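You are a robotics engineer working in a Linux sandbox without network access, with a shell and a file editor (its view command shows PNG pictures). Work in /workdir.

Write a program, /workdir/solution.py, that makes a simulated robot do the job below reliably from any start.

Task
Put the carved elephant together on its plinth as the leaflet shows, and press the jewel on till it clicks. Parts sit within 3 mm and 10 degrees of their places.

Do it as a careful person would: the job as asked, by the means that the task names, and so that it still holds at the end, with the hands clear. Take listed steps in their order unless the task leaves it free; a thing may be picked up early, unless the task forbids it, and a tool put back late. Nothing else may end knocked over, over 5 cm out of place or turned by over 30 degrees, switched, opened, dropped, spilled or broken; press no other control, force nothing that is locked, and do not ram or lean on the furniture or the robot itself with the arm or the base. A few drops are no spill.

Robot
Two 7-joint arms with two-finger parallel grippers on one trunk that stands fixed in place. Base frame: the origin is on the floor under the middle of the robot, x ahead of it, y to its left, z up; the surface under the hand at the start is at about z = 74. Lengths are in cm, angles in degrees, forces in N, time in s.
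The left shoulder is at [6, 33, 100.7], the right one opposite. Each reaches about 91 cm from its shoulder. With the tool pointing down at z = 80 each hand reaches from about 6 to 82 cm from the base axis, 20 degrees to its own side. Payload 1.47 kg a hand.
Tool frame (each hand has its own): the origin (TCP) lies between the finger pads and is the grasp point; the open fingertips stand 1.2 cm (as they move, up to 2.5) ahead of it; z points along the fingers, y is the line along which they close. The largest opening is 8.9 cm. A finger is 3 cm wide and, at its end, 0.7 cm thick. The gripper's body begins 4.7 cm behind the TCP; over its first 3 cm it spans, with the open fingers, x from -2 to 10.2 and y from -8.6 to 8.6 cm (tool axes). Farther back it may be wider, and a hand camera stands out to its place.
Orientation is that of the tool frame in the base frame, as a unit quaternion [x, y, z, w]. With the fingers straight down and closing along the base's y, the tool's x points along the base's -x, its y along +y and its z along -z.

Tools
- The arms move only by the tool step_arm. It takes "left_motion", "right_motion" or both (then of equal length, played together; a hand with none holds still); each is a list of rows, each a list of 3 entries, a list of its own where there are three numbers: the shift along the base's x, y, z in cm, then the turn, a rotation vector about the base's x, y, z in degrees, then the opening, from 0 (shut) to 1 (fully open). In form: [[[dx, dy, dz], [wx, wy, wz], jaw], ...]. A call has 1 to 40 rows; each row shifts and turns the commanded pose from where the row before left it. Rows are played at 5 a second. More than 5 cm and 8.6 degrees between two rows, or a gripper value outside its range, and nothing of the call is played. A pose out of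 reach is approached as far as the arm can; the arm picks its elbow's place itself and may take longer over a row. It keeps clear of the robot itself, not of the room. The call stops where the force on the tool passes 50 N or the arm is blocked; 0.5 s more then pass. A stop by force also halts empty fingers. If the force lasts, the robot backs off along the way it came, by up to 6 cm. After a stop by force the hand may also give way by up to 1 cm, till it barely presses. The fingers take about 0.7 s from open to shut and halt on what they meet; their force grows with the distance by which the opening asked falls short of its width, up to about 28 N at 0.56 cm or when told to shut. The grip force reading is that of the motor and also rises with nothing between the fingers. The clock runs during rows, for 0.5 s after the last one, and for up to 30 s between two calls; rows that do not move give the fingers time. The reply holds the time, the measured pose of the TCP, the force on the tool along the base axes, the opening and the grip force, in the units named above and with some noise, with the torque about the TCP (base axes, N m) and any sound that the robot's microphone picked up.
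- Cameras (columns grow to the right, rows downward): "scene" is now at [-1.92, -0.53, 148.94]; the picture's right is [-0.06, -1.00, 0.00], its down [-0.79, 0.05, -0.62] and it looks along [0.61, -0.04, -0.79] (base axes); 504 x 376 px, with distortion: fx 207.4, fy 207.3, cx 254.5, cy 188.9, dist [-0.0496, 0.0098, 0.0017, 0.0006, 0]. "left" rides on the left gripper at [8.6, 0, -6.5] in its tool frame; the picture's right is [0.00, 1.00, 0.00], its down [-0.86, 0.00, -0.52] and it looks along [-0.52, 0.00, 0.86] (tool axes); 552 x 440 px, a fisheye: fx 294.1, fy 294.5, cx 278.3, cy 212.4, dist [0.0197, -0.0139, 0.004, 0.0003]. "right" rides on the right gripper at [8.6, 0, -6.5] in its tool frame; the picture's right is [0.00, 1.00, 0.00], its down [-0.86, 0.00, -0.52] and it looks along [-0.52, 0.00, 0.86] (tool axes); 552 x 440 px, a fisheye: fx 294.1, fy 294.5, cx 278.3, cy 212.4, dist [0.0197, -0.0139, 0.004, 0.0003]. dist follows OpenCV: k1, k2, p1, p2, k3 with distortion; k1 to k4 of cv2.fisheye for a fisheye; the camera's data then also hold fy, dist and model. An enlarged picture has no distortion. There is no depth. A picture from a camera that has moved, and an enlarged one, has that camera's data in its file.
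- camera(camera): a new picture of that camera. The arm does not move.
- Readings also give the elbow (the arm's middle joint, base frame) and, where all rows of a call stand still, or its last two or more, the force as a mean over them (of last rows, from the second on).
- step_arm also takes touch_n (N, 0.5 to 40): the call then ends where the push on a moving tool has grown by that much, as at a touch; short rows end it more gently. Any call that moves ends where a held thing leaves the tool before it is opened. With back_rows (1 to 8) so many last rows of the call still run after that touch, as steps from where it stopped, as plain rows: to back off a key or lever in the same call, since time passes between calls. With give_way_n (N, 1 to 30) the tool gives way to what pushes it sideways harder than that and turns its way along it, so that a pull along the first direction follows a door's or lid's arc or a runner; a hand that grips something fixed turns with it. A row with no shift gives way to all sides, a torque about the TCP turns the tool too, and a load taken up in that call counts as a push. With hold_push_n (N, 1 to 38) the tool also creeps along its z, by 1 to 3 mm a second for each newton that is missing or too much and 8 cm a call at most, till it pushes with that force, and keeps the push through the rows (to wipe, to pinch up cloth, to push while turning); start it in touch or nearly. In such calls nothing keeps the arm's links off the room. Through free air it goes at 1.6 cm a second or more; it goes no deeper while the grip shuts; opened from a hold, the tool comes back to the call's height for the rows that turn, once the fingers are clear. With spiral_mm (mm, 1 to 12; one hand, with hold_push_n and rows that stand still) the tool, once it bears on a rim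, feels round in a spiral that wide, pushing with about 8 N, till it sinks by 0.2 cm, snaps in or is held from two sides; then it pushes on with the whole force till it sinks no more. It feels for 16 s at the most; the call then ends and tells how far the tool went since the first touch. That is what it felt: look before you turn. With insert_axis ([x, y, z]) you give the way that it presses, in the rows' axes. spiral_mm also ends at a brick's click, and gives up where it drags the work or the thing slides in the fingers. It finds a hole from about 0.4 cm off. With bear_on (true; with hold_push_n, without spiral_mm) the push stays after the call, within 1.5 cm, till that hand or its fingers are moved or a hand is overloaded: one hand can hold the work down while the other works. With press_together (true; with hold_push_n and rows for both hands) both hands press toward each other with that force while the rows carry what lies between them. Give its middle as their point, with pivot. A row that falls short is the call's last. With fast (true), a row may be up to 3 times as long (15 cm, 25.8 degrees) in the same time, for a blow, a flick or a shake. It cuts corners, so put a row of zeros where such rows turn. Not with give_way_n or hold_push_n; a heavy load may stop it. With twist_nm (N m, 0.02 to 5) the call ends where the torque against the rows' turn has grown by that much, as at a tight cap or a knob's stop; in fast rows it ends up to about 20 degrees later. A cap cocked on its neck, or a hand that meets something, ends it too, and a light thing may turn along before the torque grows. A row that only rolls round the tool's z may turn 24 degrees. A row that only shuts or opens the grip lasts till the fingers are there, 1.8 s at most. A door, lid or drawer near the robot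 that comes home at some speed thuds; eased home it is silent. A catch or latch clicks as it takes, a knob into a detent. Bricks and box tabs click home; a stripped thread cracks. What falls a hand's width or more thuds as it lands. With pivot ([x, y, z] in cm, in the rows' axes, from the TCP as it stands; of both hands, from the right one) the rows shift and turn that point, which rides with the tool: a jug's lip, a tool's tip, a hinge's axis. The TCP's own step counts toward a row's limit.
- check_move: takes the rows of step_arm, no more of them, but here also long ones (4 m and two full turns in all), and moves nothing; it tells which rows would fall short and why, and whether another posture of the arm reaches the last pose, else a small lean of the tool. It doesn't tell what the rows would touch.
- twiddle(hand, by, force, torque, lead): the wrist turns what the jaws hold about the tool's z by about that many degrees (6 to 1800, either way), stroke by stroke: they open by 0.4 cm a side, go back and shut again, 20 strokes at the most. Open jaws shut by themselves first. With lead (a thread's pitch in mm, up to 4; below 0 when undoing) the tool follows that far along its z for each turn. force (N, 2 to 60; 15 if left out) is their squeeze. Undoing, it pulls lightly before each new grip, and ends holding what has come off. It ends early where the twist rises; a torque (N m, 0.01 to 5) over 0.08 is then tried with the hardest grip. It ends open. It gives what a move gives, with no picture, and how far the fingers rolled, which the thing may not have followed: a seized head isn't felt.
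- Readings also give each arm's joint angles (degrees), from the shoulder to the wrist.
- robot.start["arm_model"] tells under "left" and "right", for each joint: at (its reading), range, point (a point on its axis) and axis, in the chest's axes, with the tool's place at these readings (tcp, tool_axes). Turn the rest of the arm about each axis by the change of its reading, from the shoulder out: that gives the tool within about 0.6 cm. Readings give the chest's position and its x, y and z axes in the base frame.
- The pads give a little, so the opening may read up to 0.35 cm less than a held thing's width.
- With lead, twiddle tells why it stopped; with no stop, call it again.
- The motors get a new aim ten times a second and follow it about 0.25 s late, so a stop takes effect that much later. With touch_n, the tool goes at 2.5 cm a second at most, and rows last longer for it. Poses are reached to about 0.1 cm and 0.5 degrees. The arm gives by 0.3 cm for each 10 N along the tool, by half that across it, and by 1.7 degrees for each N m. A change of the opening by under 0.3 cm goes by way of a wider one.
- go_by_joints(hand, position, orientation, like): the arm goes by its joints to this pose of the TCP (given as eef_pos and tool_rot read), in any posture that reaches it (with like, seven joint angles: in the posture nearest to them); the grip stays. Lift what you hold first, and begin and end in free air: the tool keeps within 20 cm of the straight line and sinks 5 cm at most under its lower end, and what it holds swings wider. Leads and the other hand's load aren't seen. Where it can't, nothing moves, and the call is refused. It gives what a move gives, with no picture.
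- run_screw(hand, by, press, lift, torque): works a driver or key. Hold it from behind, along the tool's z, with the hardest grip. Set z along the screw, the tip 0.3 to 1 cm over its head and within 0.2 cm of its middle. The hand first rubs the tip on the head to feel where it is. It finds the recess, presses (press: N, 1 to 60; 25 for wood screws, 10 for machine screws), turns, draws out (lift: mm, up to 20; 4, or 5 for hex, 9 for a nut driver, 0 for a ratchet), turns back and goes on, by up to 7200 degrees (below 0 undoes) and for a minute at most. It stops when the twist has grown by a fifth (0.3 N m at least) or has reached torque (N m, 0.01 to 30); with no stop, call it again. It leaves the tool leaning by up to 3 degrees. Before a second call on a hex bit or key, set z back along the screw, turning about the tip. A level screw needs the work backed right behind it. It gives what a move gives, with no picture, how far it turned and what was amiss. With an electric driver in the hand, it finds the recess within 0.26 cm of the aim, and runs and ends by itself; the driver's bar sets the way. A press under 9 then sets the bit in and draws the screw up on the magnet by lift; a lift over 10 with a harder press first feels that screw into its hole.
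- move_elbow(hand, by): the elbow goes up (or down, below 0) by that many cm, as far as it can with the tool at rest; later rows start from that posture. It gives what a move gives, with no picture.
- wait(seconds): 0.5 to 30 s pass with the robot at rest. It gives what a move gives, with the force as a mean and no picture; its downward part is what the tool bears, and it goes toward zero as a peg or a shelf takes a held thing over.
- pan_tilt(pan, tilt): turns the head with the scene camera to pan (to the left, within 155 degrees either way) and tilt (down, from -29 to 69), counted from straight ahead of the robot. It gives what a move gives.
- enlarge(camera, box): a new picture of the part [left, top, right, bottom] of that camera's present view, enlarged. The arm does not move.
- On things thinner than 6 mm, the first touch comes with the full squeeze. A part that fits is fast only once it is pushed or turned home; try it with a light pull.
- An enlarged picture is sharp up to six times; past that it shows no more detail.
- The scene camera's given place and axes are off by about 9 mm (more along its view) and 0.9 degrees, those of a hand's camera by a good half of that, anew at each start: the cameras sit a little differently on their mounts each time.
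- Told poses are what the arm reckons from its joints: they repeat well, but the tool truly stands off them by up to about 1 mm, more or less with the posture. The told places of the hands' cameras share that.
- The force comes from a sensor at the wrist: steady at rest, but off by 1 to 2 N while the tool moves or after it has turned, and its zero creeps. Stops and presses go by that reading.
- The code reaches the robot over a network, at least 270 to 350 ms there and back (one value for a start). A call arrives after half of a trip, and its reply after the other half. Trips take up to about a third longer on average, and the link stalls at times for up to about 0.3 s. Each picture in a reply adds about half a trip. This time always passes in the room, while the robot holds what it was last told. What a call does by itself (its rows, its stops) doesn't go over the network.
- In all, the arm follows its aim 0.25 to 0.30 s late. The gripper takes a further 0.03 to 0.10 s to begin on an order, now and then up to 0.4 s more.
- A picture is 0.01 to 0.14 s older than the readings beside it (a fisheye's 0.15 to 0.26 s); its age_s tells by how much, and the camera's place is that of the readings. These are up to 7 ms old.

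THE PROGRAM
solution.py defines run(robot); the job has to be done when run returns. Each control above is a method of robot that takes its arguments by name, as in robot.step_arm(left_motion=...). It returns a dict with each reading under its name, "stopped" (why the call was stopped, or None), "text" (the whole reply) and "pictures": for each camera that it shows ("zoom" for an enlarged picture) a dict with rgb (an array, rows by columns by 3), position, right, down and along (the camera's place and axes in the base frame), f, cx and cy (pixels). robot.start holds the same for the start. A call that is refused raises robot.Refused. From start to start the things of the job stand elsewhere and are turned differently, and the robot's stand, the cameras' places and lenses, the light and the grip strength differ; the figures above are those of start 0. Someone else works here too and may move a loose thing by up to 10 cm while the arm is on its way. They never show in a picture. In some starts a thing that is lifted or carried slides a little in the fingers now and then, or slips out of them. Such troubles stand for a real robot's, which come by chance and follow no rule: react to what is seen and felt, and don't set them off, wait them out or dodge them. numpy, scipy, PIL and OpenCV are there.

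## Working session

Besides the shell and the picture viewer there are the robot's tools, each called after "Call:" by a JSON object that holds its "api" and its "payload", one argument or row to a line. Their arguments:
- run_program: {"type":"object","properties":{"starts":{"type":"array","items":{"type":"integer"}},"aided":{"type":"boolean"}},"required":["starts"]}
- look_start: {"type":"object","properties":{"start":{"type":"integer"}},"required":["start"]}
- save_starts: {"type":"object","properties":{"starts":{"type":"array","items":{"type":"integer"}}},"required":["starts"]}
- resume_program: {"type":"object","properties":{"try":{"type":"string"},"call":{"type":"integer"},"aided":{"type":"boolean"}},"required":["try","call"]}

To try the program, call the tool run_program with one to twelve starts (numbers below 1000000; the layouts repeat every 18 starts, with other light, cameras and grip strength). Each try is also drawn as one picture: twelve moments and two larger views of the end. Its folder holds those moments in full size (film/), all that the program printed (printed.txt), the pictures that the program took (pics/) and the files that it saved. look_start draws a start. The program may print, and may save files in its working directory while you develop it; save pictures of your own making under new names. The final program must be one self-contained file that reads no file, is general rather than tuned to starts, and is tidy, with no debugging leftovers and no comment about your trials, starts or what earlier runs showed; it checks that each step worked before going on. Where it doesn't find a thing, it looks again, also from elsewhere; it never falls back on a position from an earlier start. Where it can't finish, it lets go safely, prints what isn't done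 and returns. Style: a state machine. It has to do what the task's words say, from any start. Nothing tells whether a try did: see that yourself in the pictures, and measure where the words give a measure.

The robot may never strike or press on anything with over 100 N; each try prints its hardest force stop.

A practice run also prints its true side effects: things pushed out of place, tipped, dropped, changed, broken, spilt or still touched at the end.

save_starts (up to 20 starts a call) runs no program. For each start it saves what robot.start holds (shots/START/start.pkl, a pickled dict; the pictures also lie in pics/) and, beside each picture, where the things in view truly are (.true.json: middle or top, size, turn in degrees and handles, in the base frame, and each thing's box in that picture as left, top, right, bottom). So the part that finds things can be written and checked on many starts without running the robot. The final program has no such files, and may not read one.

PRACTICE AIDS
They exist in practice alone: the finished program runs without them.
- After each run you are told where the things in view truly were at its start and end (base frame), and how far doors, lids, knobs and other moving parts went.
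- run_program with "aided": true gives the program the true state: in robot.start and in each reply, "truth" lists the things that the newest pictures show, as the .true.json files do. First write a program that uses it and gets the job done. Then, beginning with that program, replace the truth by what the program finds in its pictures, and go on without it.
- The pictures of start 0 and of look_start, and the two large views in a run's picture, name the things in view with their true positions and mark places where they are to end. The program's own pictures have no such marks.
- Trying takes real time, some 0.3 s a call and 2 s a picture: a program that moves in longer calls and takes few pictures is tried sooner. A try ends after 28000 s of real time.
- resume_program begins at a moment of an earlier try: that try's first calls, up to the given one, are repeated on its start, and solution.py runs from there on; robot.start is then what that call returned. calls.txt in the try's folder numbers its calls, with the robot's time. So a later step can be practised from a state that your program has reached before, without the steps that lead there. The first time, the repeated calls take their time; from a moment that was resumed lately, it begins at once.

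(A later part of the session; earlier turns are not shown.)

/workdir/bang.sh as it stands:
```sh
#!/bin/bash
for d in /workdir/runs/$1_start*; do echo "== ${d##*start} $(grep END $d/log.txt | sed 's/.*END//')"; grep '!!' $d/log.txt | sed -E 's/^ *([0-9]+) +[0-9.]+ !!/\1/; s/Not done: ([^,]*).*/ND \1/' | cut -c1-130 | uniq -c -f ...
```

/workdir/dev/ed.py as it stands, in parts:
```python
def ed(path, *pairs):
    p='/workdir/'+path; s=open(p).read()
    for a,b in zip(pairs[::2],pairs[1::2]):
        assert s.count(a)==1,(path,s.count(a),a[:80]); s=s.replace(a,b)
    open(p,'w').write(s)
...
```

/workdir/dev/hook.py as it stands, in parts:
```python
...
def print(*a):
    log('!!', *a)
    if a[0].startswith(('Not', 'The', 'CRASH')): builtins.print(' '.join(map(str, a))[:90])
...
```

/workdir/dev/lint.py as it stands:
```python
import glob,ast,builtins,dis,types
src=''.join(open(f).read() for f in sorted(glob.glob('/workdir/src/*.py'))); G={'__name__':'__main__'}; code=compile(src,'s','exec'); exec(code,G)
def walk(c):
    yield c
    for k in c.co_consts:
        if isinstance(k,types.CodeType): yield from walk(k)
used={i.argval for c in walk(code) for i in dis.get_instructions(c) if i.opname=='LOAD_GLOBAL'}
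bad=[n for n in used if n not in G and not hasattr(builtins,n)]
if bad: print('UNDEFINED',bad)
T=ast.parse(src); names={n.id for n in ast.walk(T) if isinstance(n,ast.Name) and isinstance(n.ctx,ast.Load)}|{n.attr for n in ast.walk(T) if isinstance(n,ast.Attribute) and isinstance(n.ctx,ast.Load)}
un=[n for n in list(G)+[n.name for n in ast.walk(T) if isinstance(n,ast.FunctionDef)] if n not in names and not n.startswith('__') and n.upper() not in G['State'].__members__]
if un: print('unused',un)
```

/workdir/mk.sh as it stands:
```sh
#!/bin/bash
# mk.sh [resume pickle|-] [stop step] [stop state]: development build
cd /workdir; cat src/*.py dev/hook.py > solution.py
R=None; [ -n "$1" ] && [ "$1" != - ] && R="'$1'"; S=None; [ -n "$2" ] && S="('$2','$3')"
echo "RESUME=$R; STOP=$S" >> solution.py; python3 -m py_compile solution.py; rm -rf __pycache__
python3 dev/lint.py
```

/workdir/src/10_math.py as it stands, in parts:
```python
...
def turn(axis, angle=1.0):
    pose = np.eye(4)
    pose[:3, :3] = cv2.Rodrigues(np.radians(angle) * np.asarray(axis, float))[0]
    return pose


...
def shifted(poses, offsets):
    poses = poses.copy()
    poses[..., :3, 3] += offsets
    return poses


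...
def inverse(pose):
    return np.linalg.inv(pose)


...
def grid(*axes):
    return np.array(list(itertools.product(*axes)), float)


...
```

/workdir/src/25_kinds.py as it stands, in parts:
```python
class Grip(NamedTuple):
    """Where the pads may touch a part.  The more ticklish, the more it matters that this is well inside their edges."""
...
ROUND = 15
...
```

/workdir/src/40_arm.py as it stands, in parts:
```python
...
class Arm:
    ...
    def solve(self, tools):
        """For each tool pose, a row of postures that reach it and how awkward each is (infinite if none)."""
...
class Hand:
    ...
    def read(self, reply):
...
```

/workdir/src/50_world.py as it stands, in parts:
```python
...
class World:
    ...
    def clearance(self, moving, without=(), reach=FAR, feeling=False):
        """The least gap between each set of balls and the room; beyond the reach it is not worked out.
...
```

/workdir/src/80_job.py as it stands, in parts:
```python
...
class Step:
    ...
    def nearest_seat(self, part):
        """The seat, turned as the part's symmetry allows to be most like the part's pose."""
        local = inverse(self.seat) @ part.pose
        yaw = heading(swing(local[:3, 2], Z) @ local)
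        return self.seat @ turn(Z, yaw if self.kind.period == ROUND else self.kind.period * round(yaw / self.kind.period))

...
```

View /workdir/runs/032_start82/film.png

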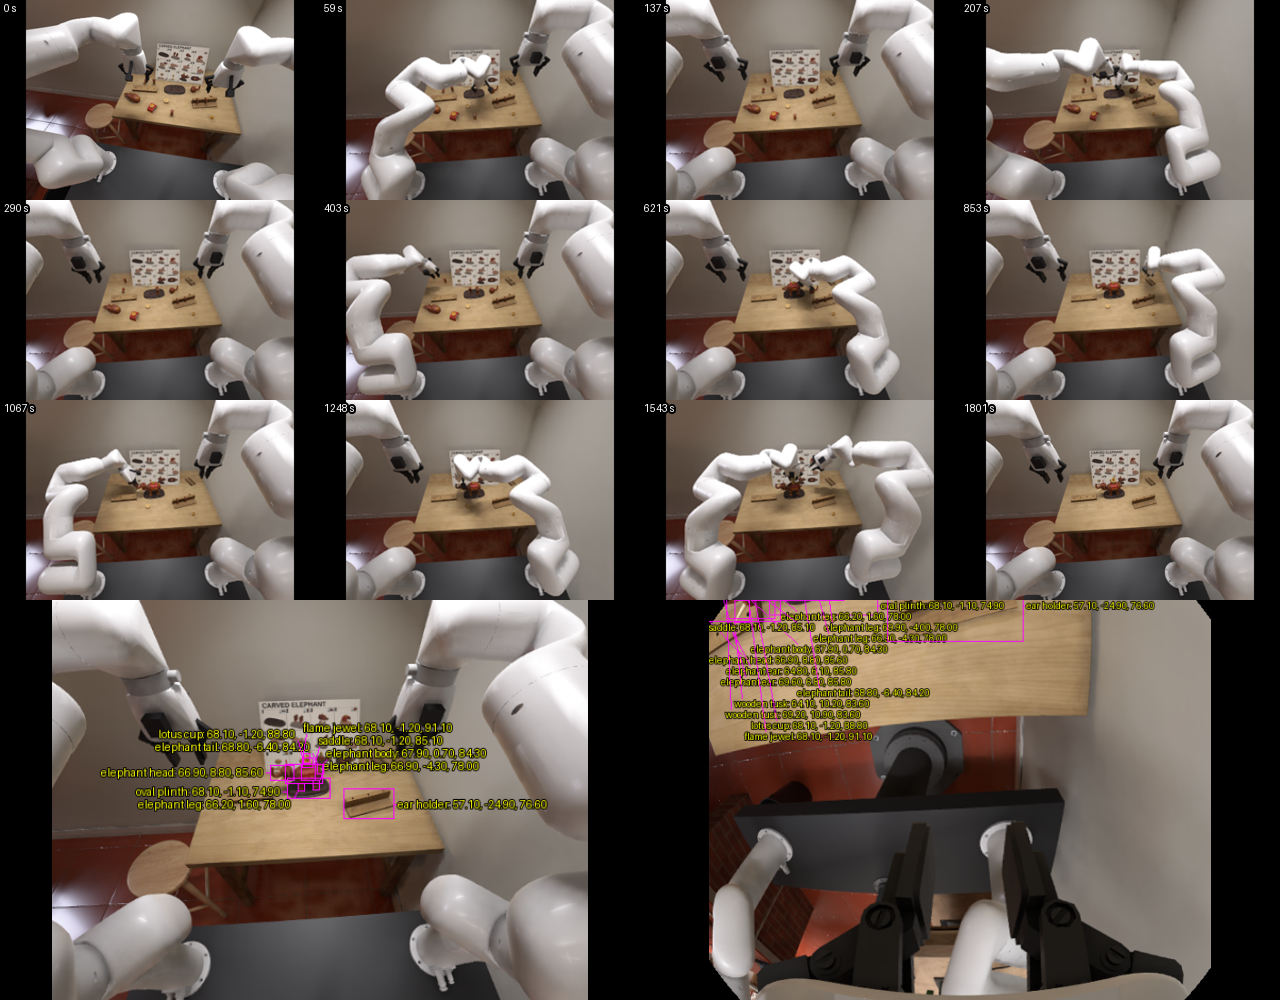

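```bash
cd /workdir; cat src/*.py > v/clean.py; awk 'length>120 {print FILENAME":"FNR": "length}' src/*.py; python3 - <<'EOF'
import ast,re,collections
s=open('/workdir/v/clean.py').read(); t=ast.parse(s)
names=collections.Counter(re.findall(r'[A-Za-z_]\w*',s))
defs=set()
for n in ast.walk(t):
    if isinstance(n,(ast.FunctionDef,ast.ClassDef)): defs.add(n.name)
    elif isinstance(n,ast.Name) and isinstance(n.ctx,ast.Store): defs.add(n.id)
    elif isinstance(n,ast.Attribute) and isinstance(n.ctx,ast.Store): defs.add(n.attr)
    elif isinstance(n,ast.arg): defs.add(n.arg)
    elif isinstance(n,ast.alias): defs.add(n.asname or n.name)
loads={n.id for n in ast.walk(t) if isinstance(n,ast.Name) and isinstance(n.ctx,ast.Load)}|{n.attr for n in ast.walk(t) if isinstance(n,ast.Attribute) and isinstance(n.ctx,ast.Load)}
print('never loaded:',sorted(d for d in defs if d not in loads))
for f in ast.walk(t):
    if isinstance(f,ast.FunctionDef):
        st={n.id for n in ast.walk(f) if isinstance(n,ast.Name) and isinstance(n.ctx,ast.Store)}|{a.arg for a in f.args.args}
        ld={n.id for n in ast.walk(f) if isinstance(n,ast.Name) and isinstance(n.ctx,ast.Load)}
        u=st-ld-{'_','self'}
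        if u: print(f.name,u)
print(len(s),s.count('\n'))
EOF
for f in src/*.py; do echo "$f: $(tail -c 60 $f | od -c | tail -3 | head -2 | tr -s ' ' | tr '\n' ' ' | tail -c 30)"; done; grep -n "#" v/clean.py | grep -v "auto()" | cut -c1-170
```

```text
src/25_kinds.py:70: 124
src/25_kinds.py:74: 121
src/40_arm.py:161: 125
src/50_world.py:200: 121
src/50_world.py:343: 125
src/50_world.py:401: 122
src/80_job.py:53: 122
src/80_job.py:154: 121
src/80_job.py:398: 124
never loaded: ['_', '__init__', 'align', 'approach', 'carry', 'choose', 'drag', 'give_up', 'hand_over', 'inspect', 'locate', 'mend', 'pick', 'plan', 'press', 'recover', 'release', 'seek', 'set_down', 'survey', 'verify']
130714 2632
src/10_math.py: 0060 i n S I D E S ] \n \n \n 
src/20_models.py: 60 - 4 . 1 0 ) ) ) ) \n \n \n 
src/25_kinds.py: 0 0 . 0 1 ) ) , \n } \n \n \n 
src/30_vision.py: 60 r e s . m a x ( ) \n \n \n 
src/35_search.py: 60 d [ : c o u n t ] \n \n \n 
src/40_arm.py: 0060 i n k s ] , 1 ) \n \n \n 
src/50_world.py: 0060 ) . a r g m i n ( ) ] \n 
src/60_rig.py: 60 d . w i d t h ) ) \n \n \n 
src/70_eyes.py: 0060 u r n v i e w s \n \n \n 
src/80_job.py: 0060 o b o t ) . r u n ( ) \n 
27:# ---------------------------------------------------------------- geometry
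248:# ------------------------------------------------------------------ models
249:# A part's origin is where it bears on its carrier, and it goes on along its -z.
491:# What a holder holds, in which poses, and with how much play.
498:# ------------------------------------------------------------------ vision
500:# How light, red and yellow each material looks beside the table top.
653:        toward_light = 0.6 * steps[:, 1:-1, 0]  # on a logarithmic scale a blurred edge seems to lie in the dark
900:# ------------------------------------------------------------ robot models
901:# A ball is (x, y, z, radius).  A posture is seven joint angles.
1136:# ---------------------------------------------------------------- planning
1546:# ------------------------------------------------------------------ moving
1684:# ----------------------------------------------------------------- looking
2025:# ----------------------------------------------------------- state machine
2108:# How a part may have shifted between the pads, and in its seat.
2147:    # What the states share.
2331:    # The states.
2347:        if plinth.pose[:2, 0] @ plinth.centre[:2] > 0:  # facing the robot, the elephant has its tusks within reach
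2419:        if part.centre[2] < self.world.table.pose[2, 3] + THIN:  # round a thin part the fingers go down till they touch
```

```bash
cd /workdir && sed -n 1,40p src/10_math.py; cat src/25_kinds.py
```

```text
"""Puts the carved elephant together on its plinth.

Every part has a small solid model.  Models are matched to the edges in the
pictures to tell where a part lies, how it sits in the fingers and whether it
is seated.  The same models give collision-free grasps, views and ways.  One
hand works while the other watches.  The state machine is at the end.

Units: cm, degrees, N.  A pose is a 4 x 4 matrix.
"""
import itertools
import re
from collections import Counter
from contextlib import suppress
from dataclasses import dataclass, replace
from enum import Enum, auto
from functools import cache, cached_property
from operator import itemgetter
from typing import NamedTuple

import cv2
import numpy as np
from scipy.sparse.csgraph import dijkstra
from scipy.spatial import ConvexHull
from scipy.spatial.distance import cdist
from scipy.spatial.transform import Rotation

# ---------------------------------------------------------------- geometry

X, Y, Z = np.eye(3)
SIDES = (1, -1)
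NO_BALLS = np.zeros((0, 4))
by_score = itemgetter(0)


def length(v):
    return np.sqrt(np.einsum("...i,...i", v, v))


def unit(v):
    v = np.asarray(v, float)
class Grip(NamedTuple):
    """Where the pads may touch a part.  The more ticklish, the more it matters that this is well inside their edges."""
    middle: tuple
    closing: np.ndarray
    width: float
    cost: float = 0.0
    ticklish: float = 1.0


@dataclass(eq=False)
class Kind:
    """A sort of thing.

    rests: its directions that may point down when it lies about.
    period: the least turn about its z that makes no difference.
    depth: how far it slides onto its carrier.
    passable: whether it has room for both hands at once.
    """
    name: str
    shape: Shape
    rests: tuple = (-Z,)
    period: int = 360
    grips: tuple = ()
    depth: float = 0.0
    passable: bool = True

    @property
    def step(self):
        """The spacing of the places at which it is sought."""
        return min(0.25 + 0.07 * self.shape.radius, 1.5)

    @cached_property
    def spins(self):
        return np.array([turn(Z, angle) for angle in range(0, 360, self.period)])

    def resting(self, down, yaw=0):
        """The pose in which it rests on a level surface, with its middle over the origin."""
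        pose = turn(Z, yaw) @ swing(down, -Z)
        return shift(*-apply(pose, self.shape.centre)[:2], -apply(pose, self.shape.points)[:, 2].min()) @ pose

    def resting_poses(self, rests):
        step = 12 if self.shape.radius > 6 else 15
        return [self.resting(down, yaw) for down in rests
                for yaw in range(0, self.period if abs(unit(down)[2]) == 1 else 360, step)]

    def places(self, middle, half):
        return middle + grid(*[np.arange(-h, h + 1e-6, self.step) for h in half])


def fan(middle, angles, width, cost):
    """Grips whose closing direction is turned from y about z by each of the angles."""
    return [Grip(middle, apply(turn(Z, angle), Y), width, cost) for angle in angles]


ROUND = 15
PLINTH = Kind("plinth", plinth_shape(), period=180)
LEG = Kind("leg", leg_shape(), (-Z, X), ROUND, depth=1.0,
           grips=[Grip((0, 0, 4.3), Y, 2.5), Grip((0, 0, 0.5), Y, 2.4, 1), Grip((0, 0, 2.25), Z, 6.5, 4)])
BODY = Kind("body", body_shape(), (-Z, Y, -Y), depth=0.9,
            grips=[Grip((0.3, 0, 2.2), Y, 5.8)])
SADDLE = Kind("saddle", saddle_shape(), (-Z, Z, X, Y), 180, depth=2.3,
              grips=[Grip((0, 0, -2.1), Y, 6.8), Grip((0, 0, 0.2), X, 4.6, 0.5), Grip((0, 0, 1.0), Y, 2.8, 1)])
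HEAD = Kind("head", head_shape(), (-Z, Y, -Y, -X, Z - 0.25 * X), depth=1.6,
            grips=[Grip((0, 0, 2.4), Y, 4.5), Grip((0, 0, 2.2), Z, 4.4, 0.5), *fan((0, 0, 2.4), (-45, 45), 4.5, 2.2)])
TUSK = Kind("tusk", tusk_shape(), (X,), ROUND, depth=1.1,
            grips=[*[Grip((0, 0, z), Y, width, cost, 0.4) for z, width, cost in
                     ((1.0, 0.85, 0), (1.45, 0.85, 0), (1.85, 0.8, 0.5), (2.3, 0.75, 1.5), (0.1, 0.86, 1))],
                   Grip((0, 0, 1.44), Z, 5.28, 0.5, 3)])
EAR = Kind("ear", ear_shape(), (X, -X), depth=1.0,
           grips=[Grip((0, 1.7, 0.8), X, 0.55), Grip((0, 2.5, -2.0), X, 0.55, 1.5), Grip((0, 2.0, -1.1), Z, 5.2, 1.5, 0.6)])
TAIL = Kind("tail", tail_shape(), (Y, -Y, 0.15 * Z - X), depth=1.0,
            grips=[Grip((0, 0, 0.65), Y, 1.1, 0, 0.8), Grip((-2.05, 0, -2.6), X, 0.92, 0.3, 1.5),
                   Grip((-0.1, 0, 0), Z, 1.97, 0.5, 0.8), Grip((0.18, 0, -0.04), Z + 0.36 * X, 2.0, 1),
                   Grip((-0.48, 0, -0.03), Z - 0.55 * X, 2.3, 1, 1.2), Grip((-0.73, 0, -0.15), X - 0.8 * Z, 2.4, 1, 1.2),
                   Grip((-0.82, 0, -1.47), X + 1.7 * Z, 5.5, 3, 3),
                   *[Grip((-2.03, 0, -2.9), closing, 0.82, 1.2, 3) for closing in (Y, X + Y, X - Y)]])
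CUP = Kind("cup", cup_shape(), (-Z, Z + 0.5 * X, X), 90, depth=1.0,
           grips=[*fan((0, 0, 1.5), (15, 45, 75), 4.1, 0), Grip((0, 0, 2.7), Y, 0.6, 2)])
JEWEL = Kind("jewel", jewel_shape(), (-Z, X - 0.2 * Z, X + 0.25 * Z), ROUND, depth=0.95, passable=False,
             grips=[Grip((0, 0, 1.4), Y, 2.3)])
EAR_HOLDER = Kind("ear holder", ear_holder_shape())
TUSK_REST = Kind("tusk rest", tusk_rest_shape())
LEG_HOLDER = Kind("leg holder", leg_holder_shape(), period=180)
LEAFLET = Kind("leaflet", leaflet_shape())
TABLE = Kind("table", table_shape())
FINGER = Kind("finger", finger_shape())

# What a holder holds, in which poses, and with how much play.
BERTHS = {
    EAR_HOLDER: (EAR, [shift(x, -1.60, HOLDER_TOP + 0.03) @ turn(X, -3) for x in (0, 6.60)], (0.06, 2)),
    TUSK_REST: (TUSK, [shift(-1.48, y, 1.77) @ turn(Y, 89) for y in (2.48, -2.48)], (0.05, 0.06, 0.3, 1, 1.5, 0.01)),
}
```

```bash
cd /workdir && awk 'length>120 {print FILENAME":"FNR": "$0}' src/40*.py src/50*.py src/80*.py; sed -n 158,164p src/40_arm.py; sed -n 198,201p src/50_world.py; sed -n 341,345p src/50_world.py; sed -n 399,403p src/50_world.py
```

```text
src/40_arm.py:161:             steps = (rates @ np.linalg.solve(np.swapaxes(rates, 1, 2) @ rates + 1e-3 * np.eye(6), errors[..., None]))[..., 0]
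src/50_world.py:200:         self.world, self.hand, self.part, self.grasps, self.poses, self.outlet = world, hand, part, grasps, poses, outlet
src/50_world.py:343:     return np.array([turn(Z, yaw) @ turn(Y, 180 + pitch) @ turn(X, roll) for yaw, pitch, roll in grid(yaws, pitches, rolls)])
src/50_world.py:401:     """The same for a load that cannot be laid flat as it is held: it is brought as low as may be, to settle by itself."""
src/80_job.py:53:         return self.seat @ turn(Z, yaw if self.kind.period == ROUND else self.kind.period * round(yaw / self.kind.period))
src/80_job.py:154:         """The steps and their parts that will be hard to get at later on: once the legs are in, or when they are due."""
src/80_job.py:398:             goal = shifted(goal, -sinkings[self.world.clearance(grippers, [part], feeling=True) > -0.15].max(initial=0) * Z)
            points = np.einsum("nkij,kj->nki", frames[..., :3, :3], self.points) + frames[..., :3, 3]
            rates = np.concatenate([np.radians(np.cross(axes, reached[:, None, :3, 3] - points)), 0.3 * axes], -1)
            errors = np.hstack([(tools - reached)[:, :3, 3], 0.3 * rotation_vector(tools @ inverse(reached))])
            steps = (rates @ np.linalg.solve(np.swapaxes(rates, 1, 2) @ rates + 1e-3 * np.eye(6), errors[..., None]))[..., 0]
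            found = np.clip(found + steps / np.maximum(1, length(steps) / 25)[:, None], *(self.limits + [[6], [-6]]))
        arrived = (length(errors) < 0.05) & (found[:, 3] > self.LEAST_BEND)
        return found, np.where(arrived, length(found - postures), np.inf)

    def __init__(self, world, hand, part, grasps, poses, outlet):
        self.world, self.hand, self.part, self.grasps, self.poses, self.outlet = world, hand, part, grasps, poses, outlet
        self.costs = np.array([self.estimate(pose @ grasps.tools) for pose in poses]).T

def slanted_tools(yaws, pitches, rolls):
    return np.array([turn(Z, yaw) @ turn(Y, 180 + pitch) @ turn(X, roll) for yaw, pitch, roll in grid(yaws, pitches, rolls)])



def leaning_stances(world, hand, side):
    """The same for a load that cannot be laid flat as it is held: it is brought as low as may be, to settle by itself."""
    part = hand.load
    tools = slanted_tools(range(0, 360, 45), range(-60, 61, 20), range(-40, 41, 20))
```

```bash
cd /workdir && cat > v/e.py <<'EOF'
exec(open('/workdir/dev/ed.py').read())
ed('src/40_arm.py','''            steps = (rates @ np.linalg.solve(np.swapaxes(rates, 1, 2) @ rates + 1e-3 * np.eye(6), errors[..., None]))[..., 0]
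''','''            damped = np.swapaxes(rates, 1, 2) @ rates + 1e-3 * np.eye(6)
            steps = (rates @ np.linalg.solve(damped, errors[..., None]))[..., 0]
''')
ed('src/50_world.py','''        self.world, self.hand, self.part, self.grasps, self.poses, self.outlet = world, hand, part, grasps, poses, outlet
''','''        self.world, self.hand, self.part = world, hand, part
        self.grasps, self.poses, self.outlet = grasps, poses, outlet
''','''    return np.array([turn(Z, yaw) @ turn(Y, 180 + pitch) @ turn(X, roll) for yaw, pitch, roll in grid(yaws, pitches, rolls)])
''','''    return np.array([turn(Z, yaw) @ turn(Y, 180 + pitch) @ turn(X, roll)
                     for yaw, pitch, roll in grid(yaws, pitches, rolls)])
''','''The same for a load that cannot be laid flat as it is held: it is brought as low as may be, to settle by itself.''','''The same for a load that cannot be laid flat as it is held: it is brought low, to settle by itself.''')
s=open('src/50_world.py').read().rstrip('\n')+'\n\n\n'; open('src/50_world.py','w').write(s)
ed('src/80_job.py','''        local = inverse(self.seat) @ part.pose
''','''        local, period = inverse(self.seat) @ part.pose, self.kind.period
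''','''yaw if self.kind.period == ROUND else self.kind.period * round(yaw / self.kind.period))''','''yaw if period == ROUND else period * round(yaw / period))''',
'''The steps and their parts that will be hard to get at later on: once the legs are in, or when they are due.''','''The steps and their parts that will be hard to get at once the legs are in, or when they are due.''',
'''            goal = shifted(goal, -sinkings[self.world.clearance(grippers, [part], feeling=True) > -0.15].max(initial=0) * Z)
''','''            possible = self.world.clearance(grippers, [part], feeling=True) > -0.15
            goal = shifted(goal, -sinkings[possible].max(initial=0) * Z)
''')
ed('src/25_kinds.py','''Grip((0, 2.5, -2.0), X, 0.55, 1.5), Grip((0, 2.0''','''Grip((0, 2.5, -2.0), X, 0.55, 1.5),
                  Grip((0, 2.0''','''2.3, 1, 1.2), Grip((-0.73, 0, -0.15), X - 0.8 * Z, 2.4, 1, 1.2),
                   Grip((-0.82''','''2.3, 1, 1.2),
                   Grip((-0.73, 0, -0.15), X - 0.8 * Z, 2.4, 1, 1.2), Grip((-0.82''')
EOF
python3 v/e.py; awk 'length>120 {print FILENAME":"FNR": "$0}' src/*.py; ./mk.sh -
```

```text
(no output)
```

```bash
cd /workdir && sed -i '/^Job.PATIENCE = 7$/d' dev/hook.py && ./mk.sh -
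```

```text
(no output)
```

Call:
{"api": "run_program", "payload": {
  "starts": [108,111,114,116,101,102,103,105]
}}

```text
start 108: the program ran to its end; ended at 1527 s after 839 calls; force stops 0; side effects: none; picture: runs/033_start108/film.png
truly, at the start (base frame, cm): oval plinth middle [60.6, -2.1, 74.9], turned -1.0 degrees; elephant leg middle [55.6, 11.7, 77.2], turned 141.0 degrees; elephant leg middle [59.4, 16.5, 77.2], turned 169.0 degrees; elephant leg middle [62.8, -14.4, 77.2], turned -49.0 degrees; elephant leg middle [60.7, 11.0, 77.2], turned -166.0 degrees; elephant body middle [48.9, 24.2, 77.9], turned 111.0 degrees; elephant head middle [68.2, -27.1, 77.0], turned -102.0 degrees; elephant ear middle [57.4, -25.4, 78.1], turned 79.0 degrees; elephant ear middle [56.2, -31.9, 78.1], turned 79.0 degrees; elephant tail middle [64.2, -9.3, 74.5], turned -76.0 degrees; wooden tusk middle [75.4, -42.6, 75.7], turned -115.0 degrees; wooden tusk middle [80.0, -44.8, 75.7], turned -115.0 degrees; saddle middle [43.0, -18.4, 76.2], turned 26.0 degrees; lotus cup middle [52.6, -13.0, 75.5], turned 96.0 degrees; flame jewel middle [45.7, 3.3, 75.7], turned -39.0 degrees; ear holder middle [56.1, -31.9, 76.6], turned -101.0 degrees
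truly, at the end (base frame, cm): oval plinth middle [60.6, -2.1, 74.9], turned -1.0 degrees; elephant leg middle [63.6, -3.6, 78.0], turned -85.0 degrees; elephant leg middle [63.7, -0.6, 78.0], turned -102.0 degrees; elephant leg middle [57.7, -0.6, 78.0], turned 26.0 degrees; elephant leg middle [57.6, -3.6, 78.0], turned -62.0 degrees; elephant body middle [58.8, -2.0, 84.3], turned 179.0 degrees; elephant head middle [50.7, -1.8, 85.6], turned 177.0 degrees; elephant ear middle [53.2, 0.5, 85.8], turned -3.0 degrees; elephant ear middle [52.9, -4.4, 85.8], turned 177.0 degrees; elephant tail middle [66.0, -2.1, 84.2], turned 179.0 degrees; wooden tusk middle [48.7, -4.3, 83.6], turned -63.0 degrees; wooden tusk middle [49.0, 0.8, 83.7], turned 58.0 degrees; saddle middle [60.7, -2.1, 85.1], turned -1.0 degrees; lotus cup middle [60.7, -2.1, 88.8], turned 179.0 degrees; flame jewel middle [60.7, -2.1, 91.1], turned 125.0 degrees; ear holder middle [56.1, -32.1, 76.6], turned -101.0 degrees
The elephant is together and the jewel has clicked.

start 111: the program ran to its end; ended at 1692 s after 916 calls; force stops 0; side effects: none; picture: runs/033_start111/film.png
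truly, at the start (base frame, cm): oval plinth middle [66.9, -4.1, 74.9], turned 61.0 degrees; elephant leg middle [82.0, 28.9, 77.2], turned 116.0 degrees; elephant leg middle [52.8, 7.2, 77.2], turned -172.0 degrees; elephant leg middle [84.5, 34.1, 77.2], turned 136.0 degrees; elephant leg middle [42.3, -4.8, 77.2], turned 158.0 degrees; elephant body middle [46.5, 18.9, 77.9], turned -14.0 degrees; elephant head middle [66.4, -26.0, 77.0], turned -129.0 degrees; elephant ear middle [44.8, -23.7, 78.1], turned 112.0 degrees; elephant ear middle [47.2, -29.8, 78.1], turned 112.0 degrees; elephant tail middle [59.7, -46.6, 74.5], turned 69.0 degrees; wooden tusk middle [76.0, -34.9, 75.7], turned -105.0 degrees; wooden tusk middle [80.8, -36.2, 75.7], turned -105.0 degrees; saddle middle [60.4, 23.0, 76.2], turned 145.0 degrees; lotus cup middle [61.3, 10.9, 75.5], turned 143.0 degrees; flame jewel middle [50.6, -10.1, 75.7], turned 94.0 degrees; ear holder middle [47.2, -29.8, 76.6], turned -68.0 degrees
truly, at the end (base frame, cm): oval plinth middle [66.9, -4.1, 74.9], turned 61.0 degrees; elephant leg middle [64.1, -5.9, 78.0], turned 88.0 degrees; elephant leg middle [69.7, -2.2, 78.0], turned 175.0 degrees; elephant leg middle [67.1, -0.7, 78.0], turned 108.0 degrees; elephant leg middle [66.7, -7.4, 78.0], turned 25.0 degrees; elephant body middle [65.9, -5.7, 84.3], turned -120.0 degrees; elephant head middle [61.8, -12.7, 85.6], turned -122.0 degrees; elephant ear middle [65.1, -11.9, 85.8], turned -121.0 degrees; elephant ear middle [61.0, -9.4, 85.8], turned 58.0 degrees; elephant tail middle [69.5, 0.6, 84.2], turned -120.0 degrees; wooden tusk middle [63.1, -15.6, 83.6], turned -1.0 degrees; wooden tusk middle [58.7, -12.9, 83.7], turned 120.0 degrees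; saddle middle [66.9, -4.0, 85.1], turned 60.0 degrees; lotus cup middle [66.8, -4.0, 88.8], turned 150.0 degrees; flame jewel middle [66.8, -4.0, 91.1], turned -71.0 degrees; ear holder middle [47.1, -29.7, 76.6], turned -68.0 degrees
The elephant is together and the jewel has clicked.

start 114: the program ran to its end; ended at 1062 s after 604 calls; force stops 0; side effects: none; picture: runs/033_start114/film.png
truly, at the start (base frame, cm): oval plinth middle [46.3, -4.0, 74.9], turned 177.0 degrees; elephant leg middle [41.1, 10.7, 77.2], turned -137.0 degrees; elephant leg middle [35.1, 12.6, 77.2], turned 49.0 degrees; elephant leg middle [52.3, 31.1, 77.2], turned 161.0 degrees; elephant leg middle [59.2, -8.6, 77.2], turned 69.0 degrees; elephant body middle [49.7, 11.8, 78.0], turned -91.0 degrees; elephant head middle [62.3, -30.8, 77.0], turned -89.0 degrees; elephant ear middle [47.2, -30.4, 78.1], turned 97.0 degrees; elephant ear middle [48.0, -36.9, 78.1], turned 97.0 degrees; elephant tail middle [64.3, -12.2, 74.5], turned 141.0 degrees; wooden tusk middle [64.2, -41.4, 75.7], turned -81.0 degrees; wooden tusk middle [69.1, -40.6, 75.7], turned -81.0 degrees; saddle middle [31.8, 4.9, 76.2], turned -23.0 degrees; lotus cup middle [34.6, -13.9, 75.5], turned 20.0 degrees; flame jewel middle [38.3, -34.3, 75.7], turned 153.0 degrees; ear holder middle [47.9, -36.9, 76.6], turned -83.0 degrees
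truly, at the end (base frame, cm): oval plinth middle [46.3, -4.0, 74.9], turned 177.0 degrees; elephant leg middle [49.3, -2.6, 78.0], turned -35.0 degrees; elephant leg middle [49.2, -5.7, 78.0], turned 166.0 degrees; elephant leg middle [43.2, -5.4, 78.0], turned -111.0 degrees; elephant leg middle [43.3, -2.4, 78.0], turned -18.0 degrees; elephant body middle [44.3, -3.9, 84.3], turned 177.0 degrees; elephant head middle [47.8, 13.6, 76.2], turned 180.0 degrees; elephant ear middle [47.2, -30.4, 78.1], turned 97.0 degrees; elephant ear middle [48.0, -36.9, 78.1], turned 97.0 degrees; elephant tail middle [64.3, -12.2, 74.5], turned 141.0 degrees; wooden tusk middle [64.2, -41.4, 75.7], turned -81.0 degrees; wooden tusk middle [69.1, -40.6, 75.7], turned -81.0 degrees; saddle middle [46.3, -4.0, 85.1], turned -3.0 degrees; lotus cup middle [34.6, -13.9, 75.5], turned 20.0 degrees; flame jewel middle [38.3, -34.3, 75.7], turned 153.0 degrees; ear holder middle [47.9, -36.9, 76.6], turned -83.0 degrees
Not done: head, left tusk, right tusk, left ear, right ear, tail, cup, jewel

start 116: the program ran to its end; ended at 1431 s after 856 calls; force stops 0; side effects: none; picture: runs/033_start116/film.png
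truly, at the start (base frame, cm): oval plinth middle [51.1, 0.3, 74.9], turned -71.0 degrees; elephant leg middle [40.7, 18.1, 77.2], turned 21.0 degrees; elephant leg middle [31.0, -2.2, 77.2], turned -161.0 degrees; elephant leg middle [67.8, 29.1, 77.2], turned -9.0 degrees; elephant leg middle [39.9, -6.9, 77.2], turned -28.0 degrees; elephant body middle [36.2, 30.8, 77.9], turned 160.0 degrees; elephant head middle [62.0, -21.5, 77.0], turned -92.0 degrees; elephant ear middle [40.4, -16.2, 78.1], turned 86.0 degrees; elephant ear middle [39.9, -22.8, 78.1], turned 86.0 degrees; elephant tail middle [30.4, -37.2, 74.5], turned -66.0 degrees; wooden tusk middle [50.2, -40.3, 75.7], turned -101.0 degrees; wooden tusk middle [55.1, -41.2, 75.7], turned -101.0 degrees; saddle middle [36.7, 4.8, 76.2], turned -124.0 degrees; lotus cup middle [62.8, 0.4, 75.5], turned -166.0 degrees; flame jewel middle [53.9, -13.4, 75.7], turned -25.0 degrees; ear holder middle [39.9, -22.8, 76.6], turned -94.0 degrees
truly, at the end (base frame, cm): oval plinth middle [51.1, 0.3, 74.9], turned -71.0 degrees; elephant leg middle [51.6, 3.6, 78.0], turned 174.0 degrees; elephant leg middle [53.6, -2.0, 78.0], turned -53.0 degrees; elephant leg middle [48.7, 2.6, 78.0], turned -20.0 degrees; elephant leg middle [50.7, -3.0, 78.0], turned -159.0 degrees; elephant body middle [50.5, 2.0, 84.3], turned 109.0 degrees; elephant head middle [47.8, 9.7, 85.6], turned 109.0 degrees; elephant ear middle [50.9, 8.3, 85.8], turned -71.0 degrees; elephant ear middle [46.3, 6.6, 85.8], turned 109.0 degrees; elephant tail middle [52.9, -4.7, 84.2], turned 109.0 degrees; wooden tusk middle [44.8, 10.5, 83.6], turned -131.0 degrees; wooden tusk middle [49.6, 12.2, 83.6], turned -10.0 degrees; saddle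 middle [51.2, 0.3, 85.1], turned -70.0 degrees; lotus cup middle [51.2, 0.3, 88.8], turned -71.0 degrees; flame jewel middle [51.2, 0.3, 91.1], turned -96.0 degrees; ear holder middle [39.9, -22.7, 76.6], turned -94.0 degrees
The elephant is together and the jewel has clicked.

start 101: the program ran to its end; ended at 1504 s after 812 calls; force stops 0; side effects: none; picture: runs/033_start101/film.png
truly, at the start (base frame, cm): oval plinth middle [61.2, -16.7, 74.9], turned -173.0 degrees; elephant leg middle [55.4, 25.2, 77.2], turned 171.0 degrees; elephant leg middle [64.2, 27.4, 77.2], turned -164.0 degrees; elephant leg middle [48.4, -6.3, 77.2], turned 108.0 degrees; elephant leg middle [63.6, -2.2, 77.2], turned 16.0 degrees; elephant body middle [41.7, 18.3, 77.9], turned 145.0 degrees; elephant head middle [65.7, -35.0, 77.0], turned -82.0 degrees; elephant ear middle [54.0, -37.3, 78.1], turned 90.0 degrees; elephant ear middle [54.0, -43.9, 78.1], turned 90.0 degrees; elephant tail middle [59.9, -29.6, 74.5], turned 92.0 degrees; wooden tusk middle [72.0, -48.1, 75.7], turned -73.0 degrees; wooden tusk middle [76.8, -46.6, 75.7], turned -73.0 degrees; saddle middle [53.6, 6.1, 76.2], turned 9.0 degrees; lotus cup middle [38.1, -24.6, 75.5], turned -148.0 degrees; flame jewel middle [38.8, 6.1, 75.7], turned 106.0 degrees; ear holder middle [53.9, -43.9, 76.6], turned -90.0 degrees
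truly, at the end (base frame, cm): oval plinth middle [61.2, -16.7, 74.9], turned -173.0 degrees; elephant leg middle [64.0, -14.8, 78.0], turned -151.0 degrees; elephant leg middle [58.1, -15.6, 78.0], turned -126.0 degrees; elephant leg middle [64.4, -17.8, 78.0], turned -19.0 degrees; elephant leg middle [58.5, -18.6, 78.0], turned -67.0 degrees; elephant body middle [59.4, -16.9, 84.3], turned -173.0 degrees; elephant head middle [51.4, -17.9, 85.6], turned -173.0 degrees; elephant ear middle [53.4, -15.2, 85.8], turned 6.0 degrees; elephant ear middle [54.0, -20.1, 85.8], turned -172.0 degrees; elephant tail middle [66.5, -15.9, 84.2], turned -173.0 degrees; wooden tusk middle [49.9, -20.7, 83.6], turned 126.0 degrees; wooden tusk middle [49.3, -15.6, 83.6], turned 67.0 degrees; saddle middle [61.3, -16.6, 85.1], turned 8.0 degrees; lotus cup middle [61.3, -16.7, 88.8], turned 98.0 degrees; flame jewel middle [61.3, -16.7, 91.1], turned -171.0 degrees
The elephant is together and the jewel has clicked.

start 102: the program ran to its end; ended at 1482 s after 828 calls; force stops 0; side effects: none; picture: runs/033_start102/film.png
truly, at the start (base frame, cm): oval plinth middle [51.1, -2.2, 74.9], turned -86.0 degrees; elephant leg middle [52.8, 22.0, 77.2], turned 33.0 degrees; elephant leg middle [62.3, 6.8, 77.2], turned 5.0 degrees; elephant leg middle [62.2, -5.0, 77.2], turned -92.0 degrees; elephant leg middle [37.0, 0.7, 77.2], turned 18.0 degrees; elephant body middle [59.2, 38.0, 77.9], turned -177.0 degrees; elephant head middle [58.7, -23.1, 77.0], turned -77.0 degrees; elephant ear middle [44.7, -21.2, 78.1], turned 66.0 degrees; elephant ear middle [42.0, -27.2, 78.1], turned 66.0 degrees; elephant tail middle [54.4, -18.2, 74.5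], turned -33.0 degrees; wooden tusk middle [69.3, -34.8, 75.7], turned -115.0 degrees; wooden tusk middle [73.8, -36.9, 75.7], turned -115.0 degrees; saddle middle [33.7, 7.9, 76.2], turned 125.0 degrees; lotus cup middle [43.2, 24.7, 75.5], turned 37.0 degrees; flame jewel middle [65.2, -23.2, 75.7], turned 128.0 degrees; ear holder middle [42.0, -27.2, 76.6], turned -114.0 degrees
truly, at the end (base frame, cm): oval plinth middle [51.1, -2.2, 74.9], turned -86.0 degrees; elephant leg middle [49.8, -5.4, 78.0], turned 53.0 degrees; elephant leg middle [49.4, 0.6, 78.0], turned 100.0 degrees; elephant leg middle [52.4, 0.8, 78.0], turned -73.0 degrees; elephant leg middle [52.9, -5.2, 78.0], turned 83.0 degrees; elephant body middle [50.9, -0.4, 84.3], turned 94.0 degrees; elephant head middle [50.3, 7.7, 85.6], turned 96.0 degrees; elephant ear middle [53.0, 5.6, 85.8], turned -84.0 degrees; elephant ear middle [48.1, 5.1, 85.8], turned 97.0 degrees; elephant tail middle [51.5, -7.6, 84.2], turned 94.0 degrees; wooden tusk middle [47.5, 9.2, 83.6], turned -144.0 degrees; wooden tusk middle [52.6, 9.8, 83.7], turned -23.0 degrees; saddle middle [51.1, -2.3, 85.1], turned 95.0 degrees; lotus cup middle [51.1, -2.3, 88.8], turned 6.0 degrees; flame jewel middle [51.1, -2.3, 91.1], turned -59.0 degrees; ear holder middle [41.9, -27.3, 76.6], turned -114.0 degrees
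The elephant is together and the jewel has clicked.

start 103: the program ran to its end; ended at 1461 s after 835 calls; force stops 0; side effects: none; picture: runs/033_start103/film.png
truly, at the start (base frame, cm): oval plinth middle [51.3, -4.9, 74.9], turned -2.0 degrees; elephant leg middle [79.7, 27.9, 77.2], turned 1.0 degrees; elephant leg middle [64.3, -3.3, 77.2], turned 22.0 degrees; elephant leg middle [58.2, 5.7, 77.2], turned 35.0 degrees; elephant leg middle [38.9, 8.1, 77.2], turned -124.0 degrees; elephant body middle [46.0, 27.2, 77.9], turned -14.0 degrees; elephant head middle [62.5, -18.6, 77.0], turned -97.0 degrees; elephant ear middle [38.8, -16.9, 78.1], turned 104.0 degrees; elephant ear middle [40.4, -23.3, 78.1], turned 104.0 degrees; elephant tail middle [58.4, -11.7, 74.5], turned -109.0 degrees; wooden tusk middle [65.1, -39.0, 75.7], turned -52.0 degrees; wooden tusk middle [69.0, -35.9, 75.7], turned -52.0 degrees; saddle middle [36.1, -2.5, 76.2], turned 169.0 degrees; lotus cup middle [52.2, 17.6, 75.5], turned -99.0 degrees; flame jewel middle [48.7, 11.8, 75.7], turned -168.0 degrees; ear holder middle [40.3, -23.3, 76.6], turned -76.0 degrees
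truly, at the end (base frame, cm): oval plinth middle [51.3, -4.9, 74.9], turned -2.0 degrees; elephant leg middle [48.4, -3.4, 78.0], turned 104.0 degrees; elephant leg middle [48.3, -6.4, 78.0], turned 124.0 degrees; elephant leg middle [54.4, -3.6, 78.0], turned 122.0 degrees; elephant leg middle [54.3, -6.6, 78.0], turned -36.0 degrees; elephant body middle [49.5, -5.0, 84.3], turned 178.0 degrees; elephant head middle [41.4, -4.6, 85.6], turned 175.0 degrees; elephant ear middle [43.5, -7.2, 85.8], turned 176.0 degrees; elephant ear middle [43.9, -2.4, 85.8], turned -5.0 degrees; elephant tail middle [56.7, -5.2, 84.2], turned 179.0 degrees; wooden tusk middle [39.3, -7.0, 83.6], turned -66.0 degrees; wooden tusk middle [39.7, -1.9, 83.7], turned 56.0 degrees; saddle middle [51.4, -5.0, 85.1], turned -2.0 degrees; lotus cup middle [51.4, -5.1, 88.8], turned -92.0 degrees; flame jewel middle [51.4, -5.1, 91.1], turned 160.0 degrees; ear holder middle [40.3, -23.3, 76.6], turned -76.0 degrees
The elephant is together and the jewel has clicked.

start 105: the program ran to its end; ended at 1020 s after 565 calls; force stops 0; side effects: none; picture: runs/033_start105/film.png
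truly, at the start (base frame, cm): oval plinth middle [70.4, -10.8, 74.9], turned -36.0 degrees; elephant leg middle [55.0, 10.4, 77.2], turned 114.0 degrees; elephant leg middle [49.8, 20.3, 77.2], turned -65.0 degrees; elephant leg middle [54.5, -11.7, 77.2], turned -32.0 degrees; elephant leg middle [64.7, 1.8, 77.2], turned 77.0 degrees; elephant body middle [62.1, 15.7, 78.0], turned -89.0 degrees; elephant head middle [77.3, -27.1, 77.0], turned -92.0 degrees; elephant ear middle [61.0, -32.5, 78.1], turned 103.0 degrees; elephant ear middle [62.5, -38.9, 78.1], turned 103.0 degrees; elephant tail middle [53.1, -27.9, 74.5], turned -143.0 degrees; wooden tusk middle [83.7, -38.1, 75.7], turned -75.0 degrees; wooden tusk middle [88.5, -36.9, 75.7], turned -75.0 degrees; saddle middle [49.2, -0.9, 76.2], turned -129.0 degrees; lotus cup middle [49.2, 12.7, 75.5], turned -18.0 degrees; flame jewel middle [54.6, -21.1, 75.7], turned -76.0 degrees; ear holder middle [62.4, -38.9, 76.6], turned -77.0 degrees
truly, at the end (base frame, cm): oval plinth middle [70.3, -10.8, 74.9], turned -36.0 degrees; elephant leg middle [68.8, -7.9, 78.0], turned -146.0 degrees; elephant leg middle [73.6, -11.4, 78.0], turned 41.0 degrees; elephant leg middle [71.9, -13.8, 78.0], turned 22.0 degrees; elephant leg middle [67.0, -10.3, 78.0], turned 162.0 degrees; elephant body middle [68.8, -9.8, 84.3], turned 144.0 degrees; elephant head middle [59.0, 13.6, 76.0], turned -1.0 degrees; elephant ear middle [61.0, -32.5, 78.1], turned 103.0 degrees; elephant ear middle [62.5, -38.9, 78.1], turned 103.0 degrees; elephant tail middle [53.1, -27.9, 74.5], turned -143.0 degrees; wooden tusk middle [83.7, -38.1, 75.7], turned -75.0 degrees; wooden tusk middle [88.5, -36.9, 75.7], turned -75.0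 degrees; saddle middle [70.3, -11.0, 85.1], turned 144.0 degrees; lotus cup middle [49.2, 12.7, 75.5], turned -18.0 degrees; flame jewel middle [54.6, -21.1, 75.7], turned -76.0 degrees
Not done: head, left tusk, right tusk, left ear, right ear, tail, cup, jewel
```

```bash
cd /workdir; ./bang.sh 033 | cut -c1-140
```

```text
== 101  real 2444 cpu 488
812 The elephant is together and the jewel has clicked.
== 102  real 2442 cpu 461
694 cup: its square hole is not in line with the peg; turning it on by a petal
828 The elephant is together and the jewel has clicked.
== 103  real 2370 cpu 434
508 left ear: the ear slipped out of the fingers
834 The elephant is together and the jewel has clicked.
== 105  real 1640 cpu 253
332 head: the head slipped out of the fingers
565 ND head
== 108  real 2445 cpu 429
2x 402 left tusk: the left arm has no free way
837 The elephant is together and the jewel has clicked.
== 111  real 2688 cpu 521
2x 751 cup: its square hole is not in line with the peg; turning it on by a petal
915 The elephant is together and the jewel has clicked.
== 114  real 1476 cpu 209
198 leg 4: the leg slipped out of the fingers
360 head: the head slipped out of the fingers
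603 ND head
== 116  real 2299 cpu 432
600 tail: the part has shifted in the fingers
2x 690 cup: its square hole is not in line with the peg; turning it on by a petal
856 The elephant is together and the jewel has clicked.
```

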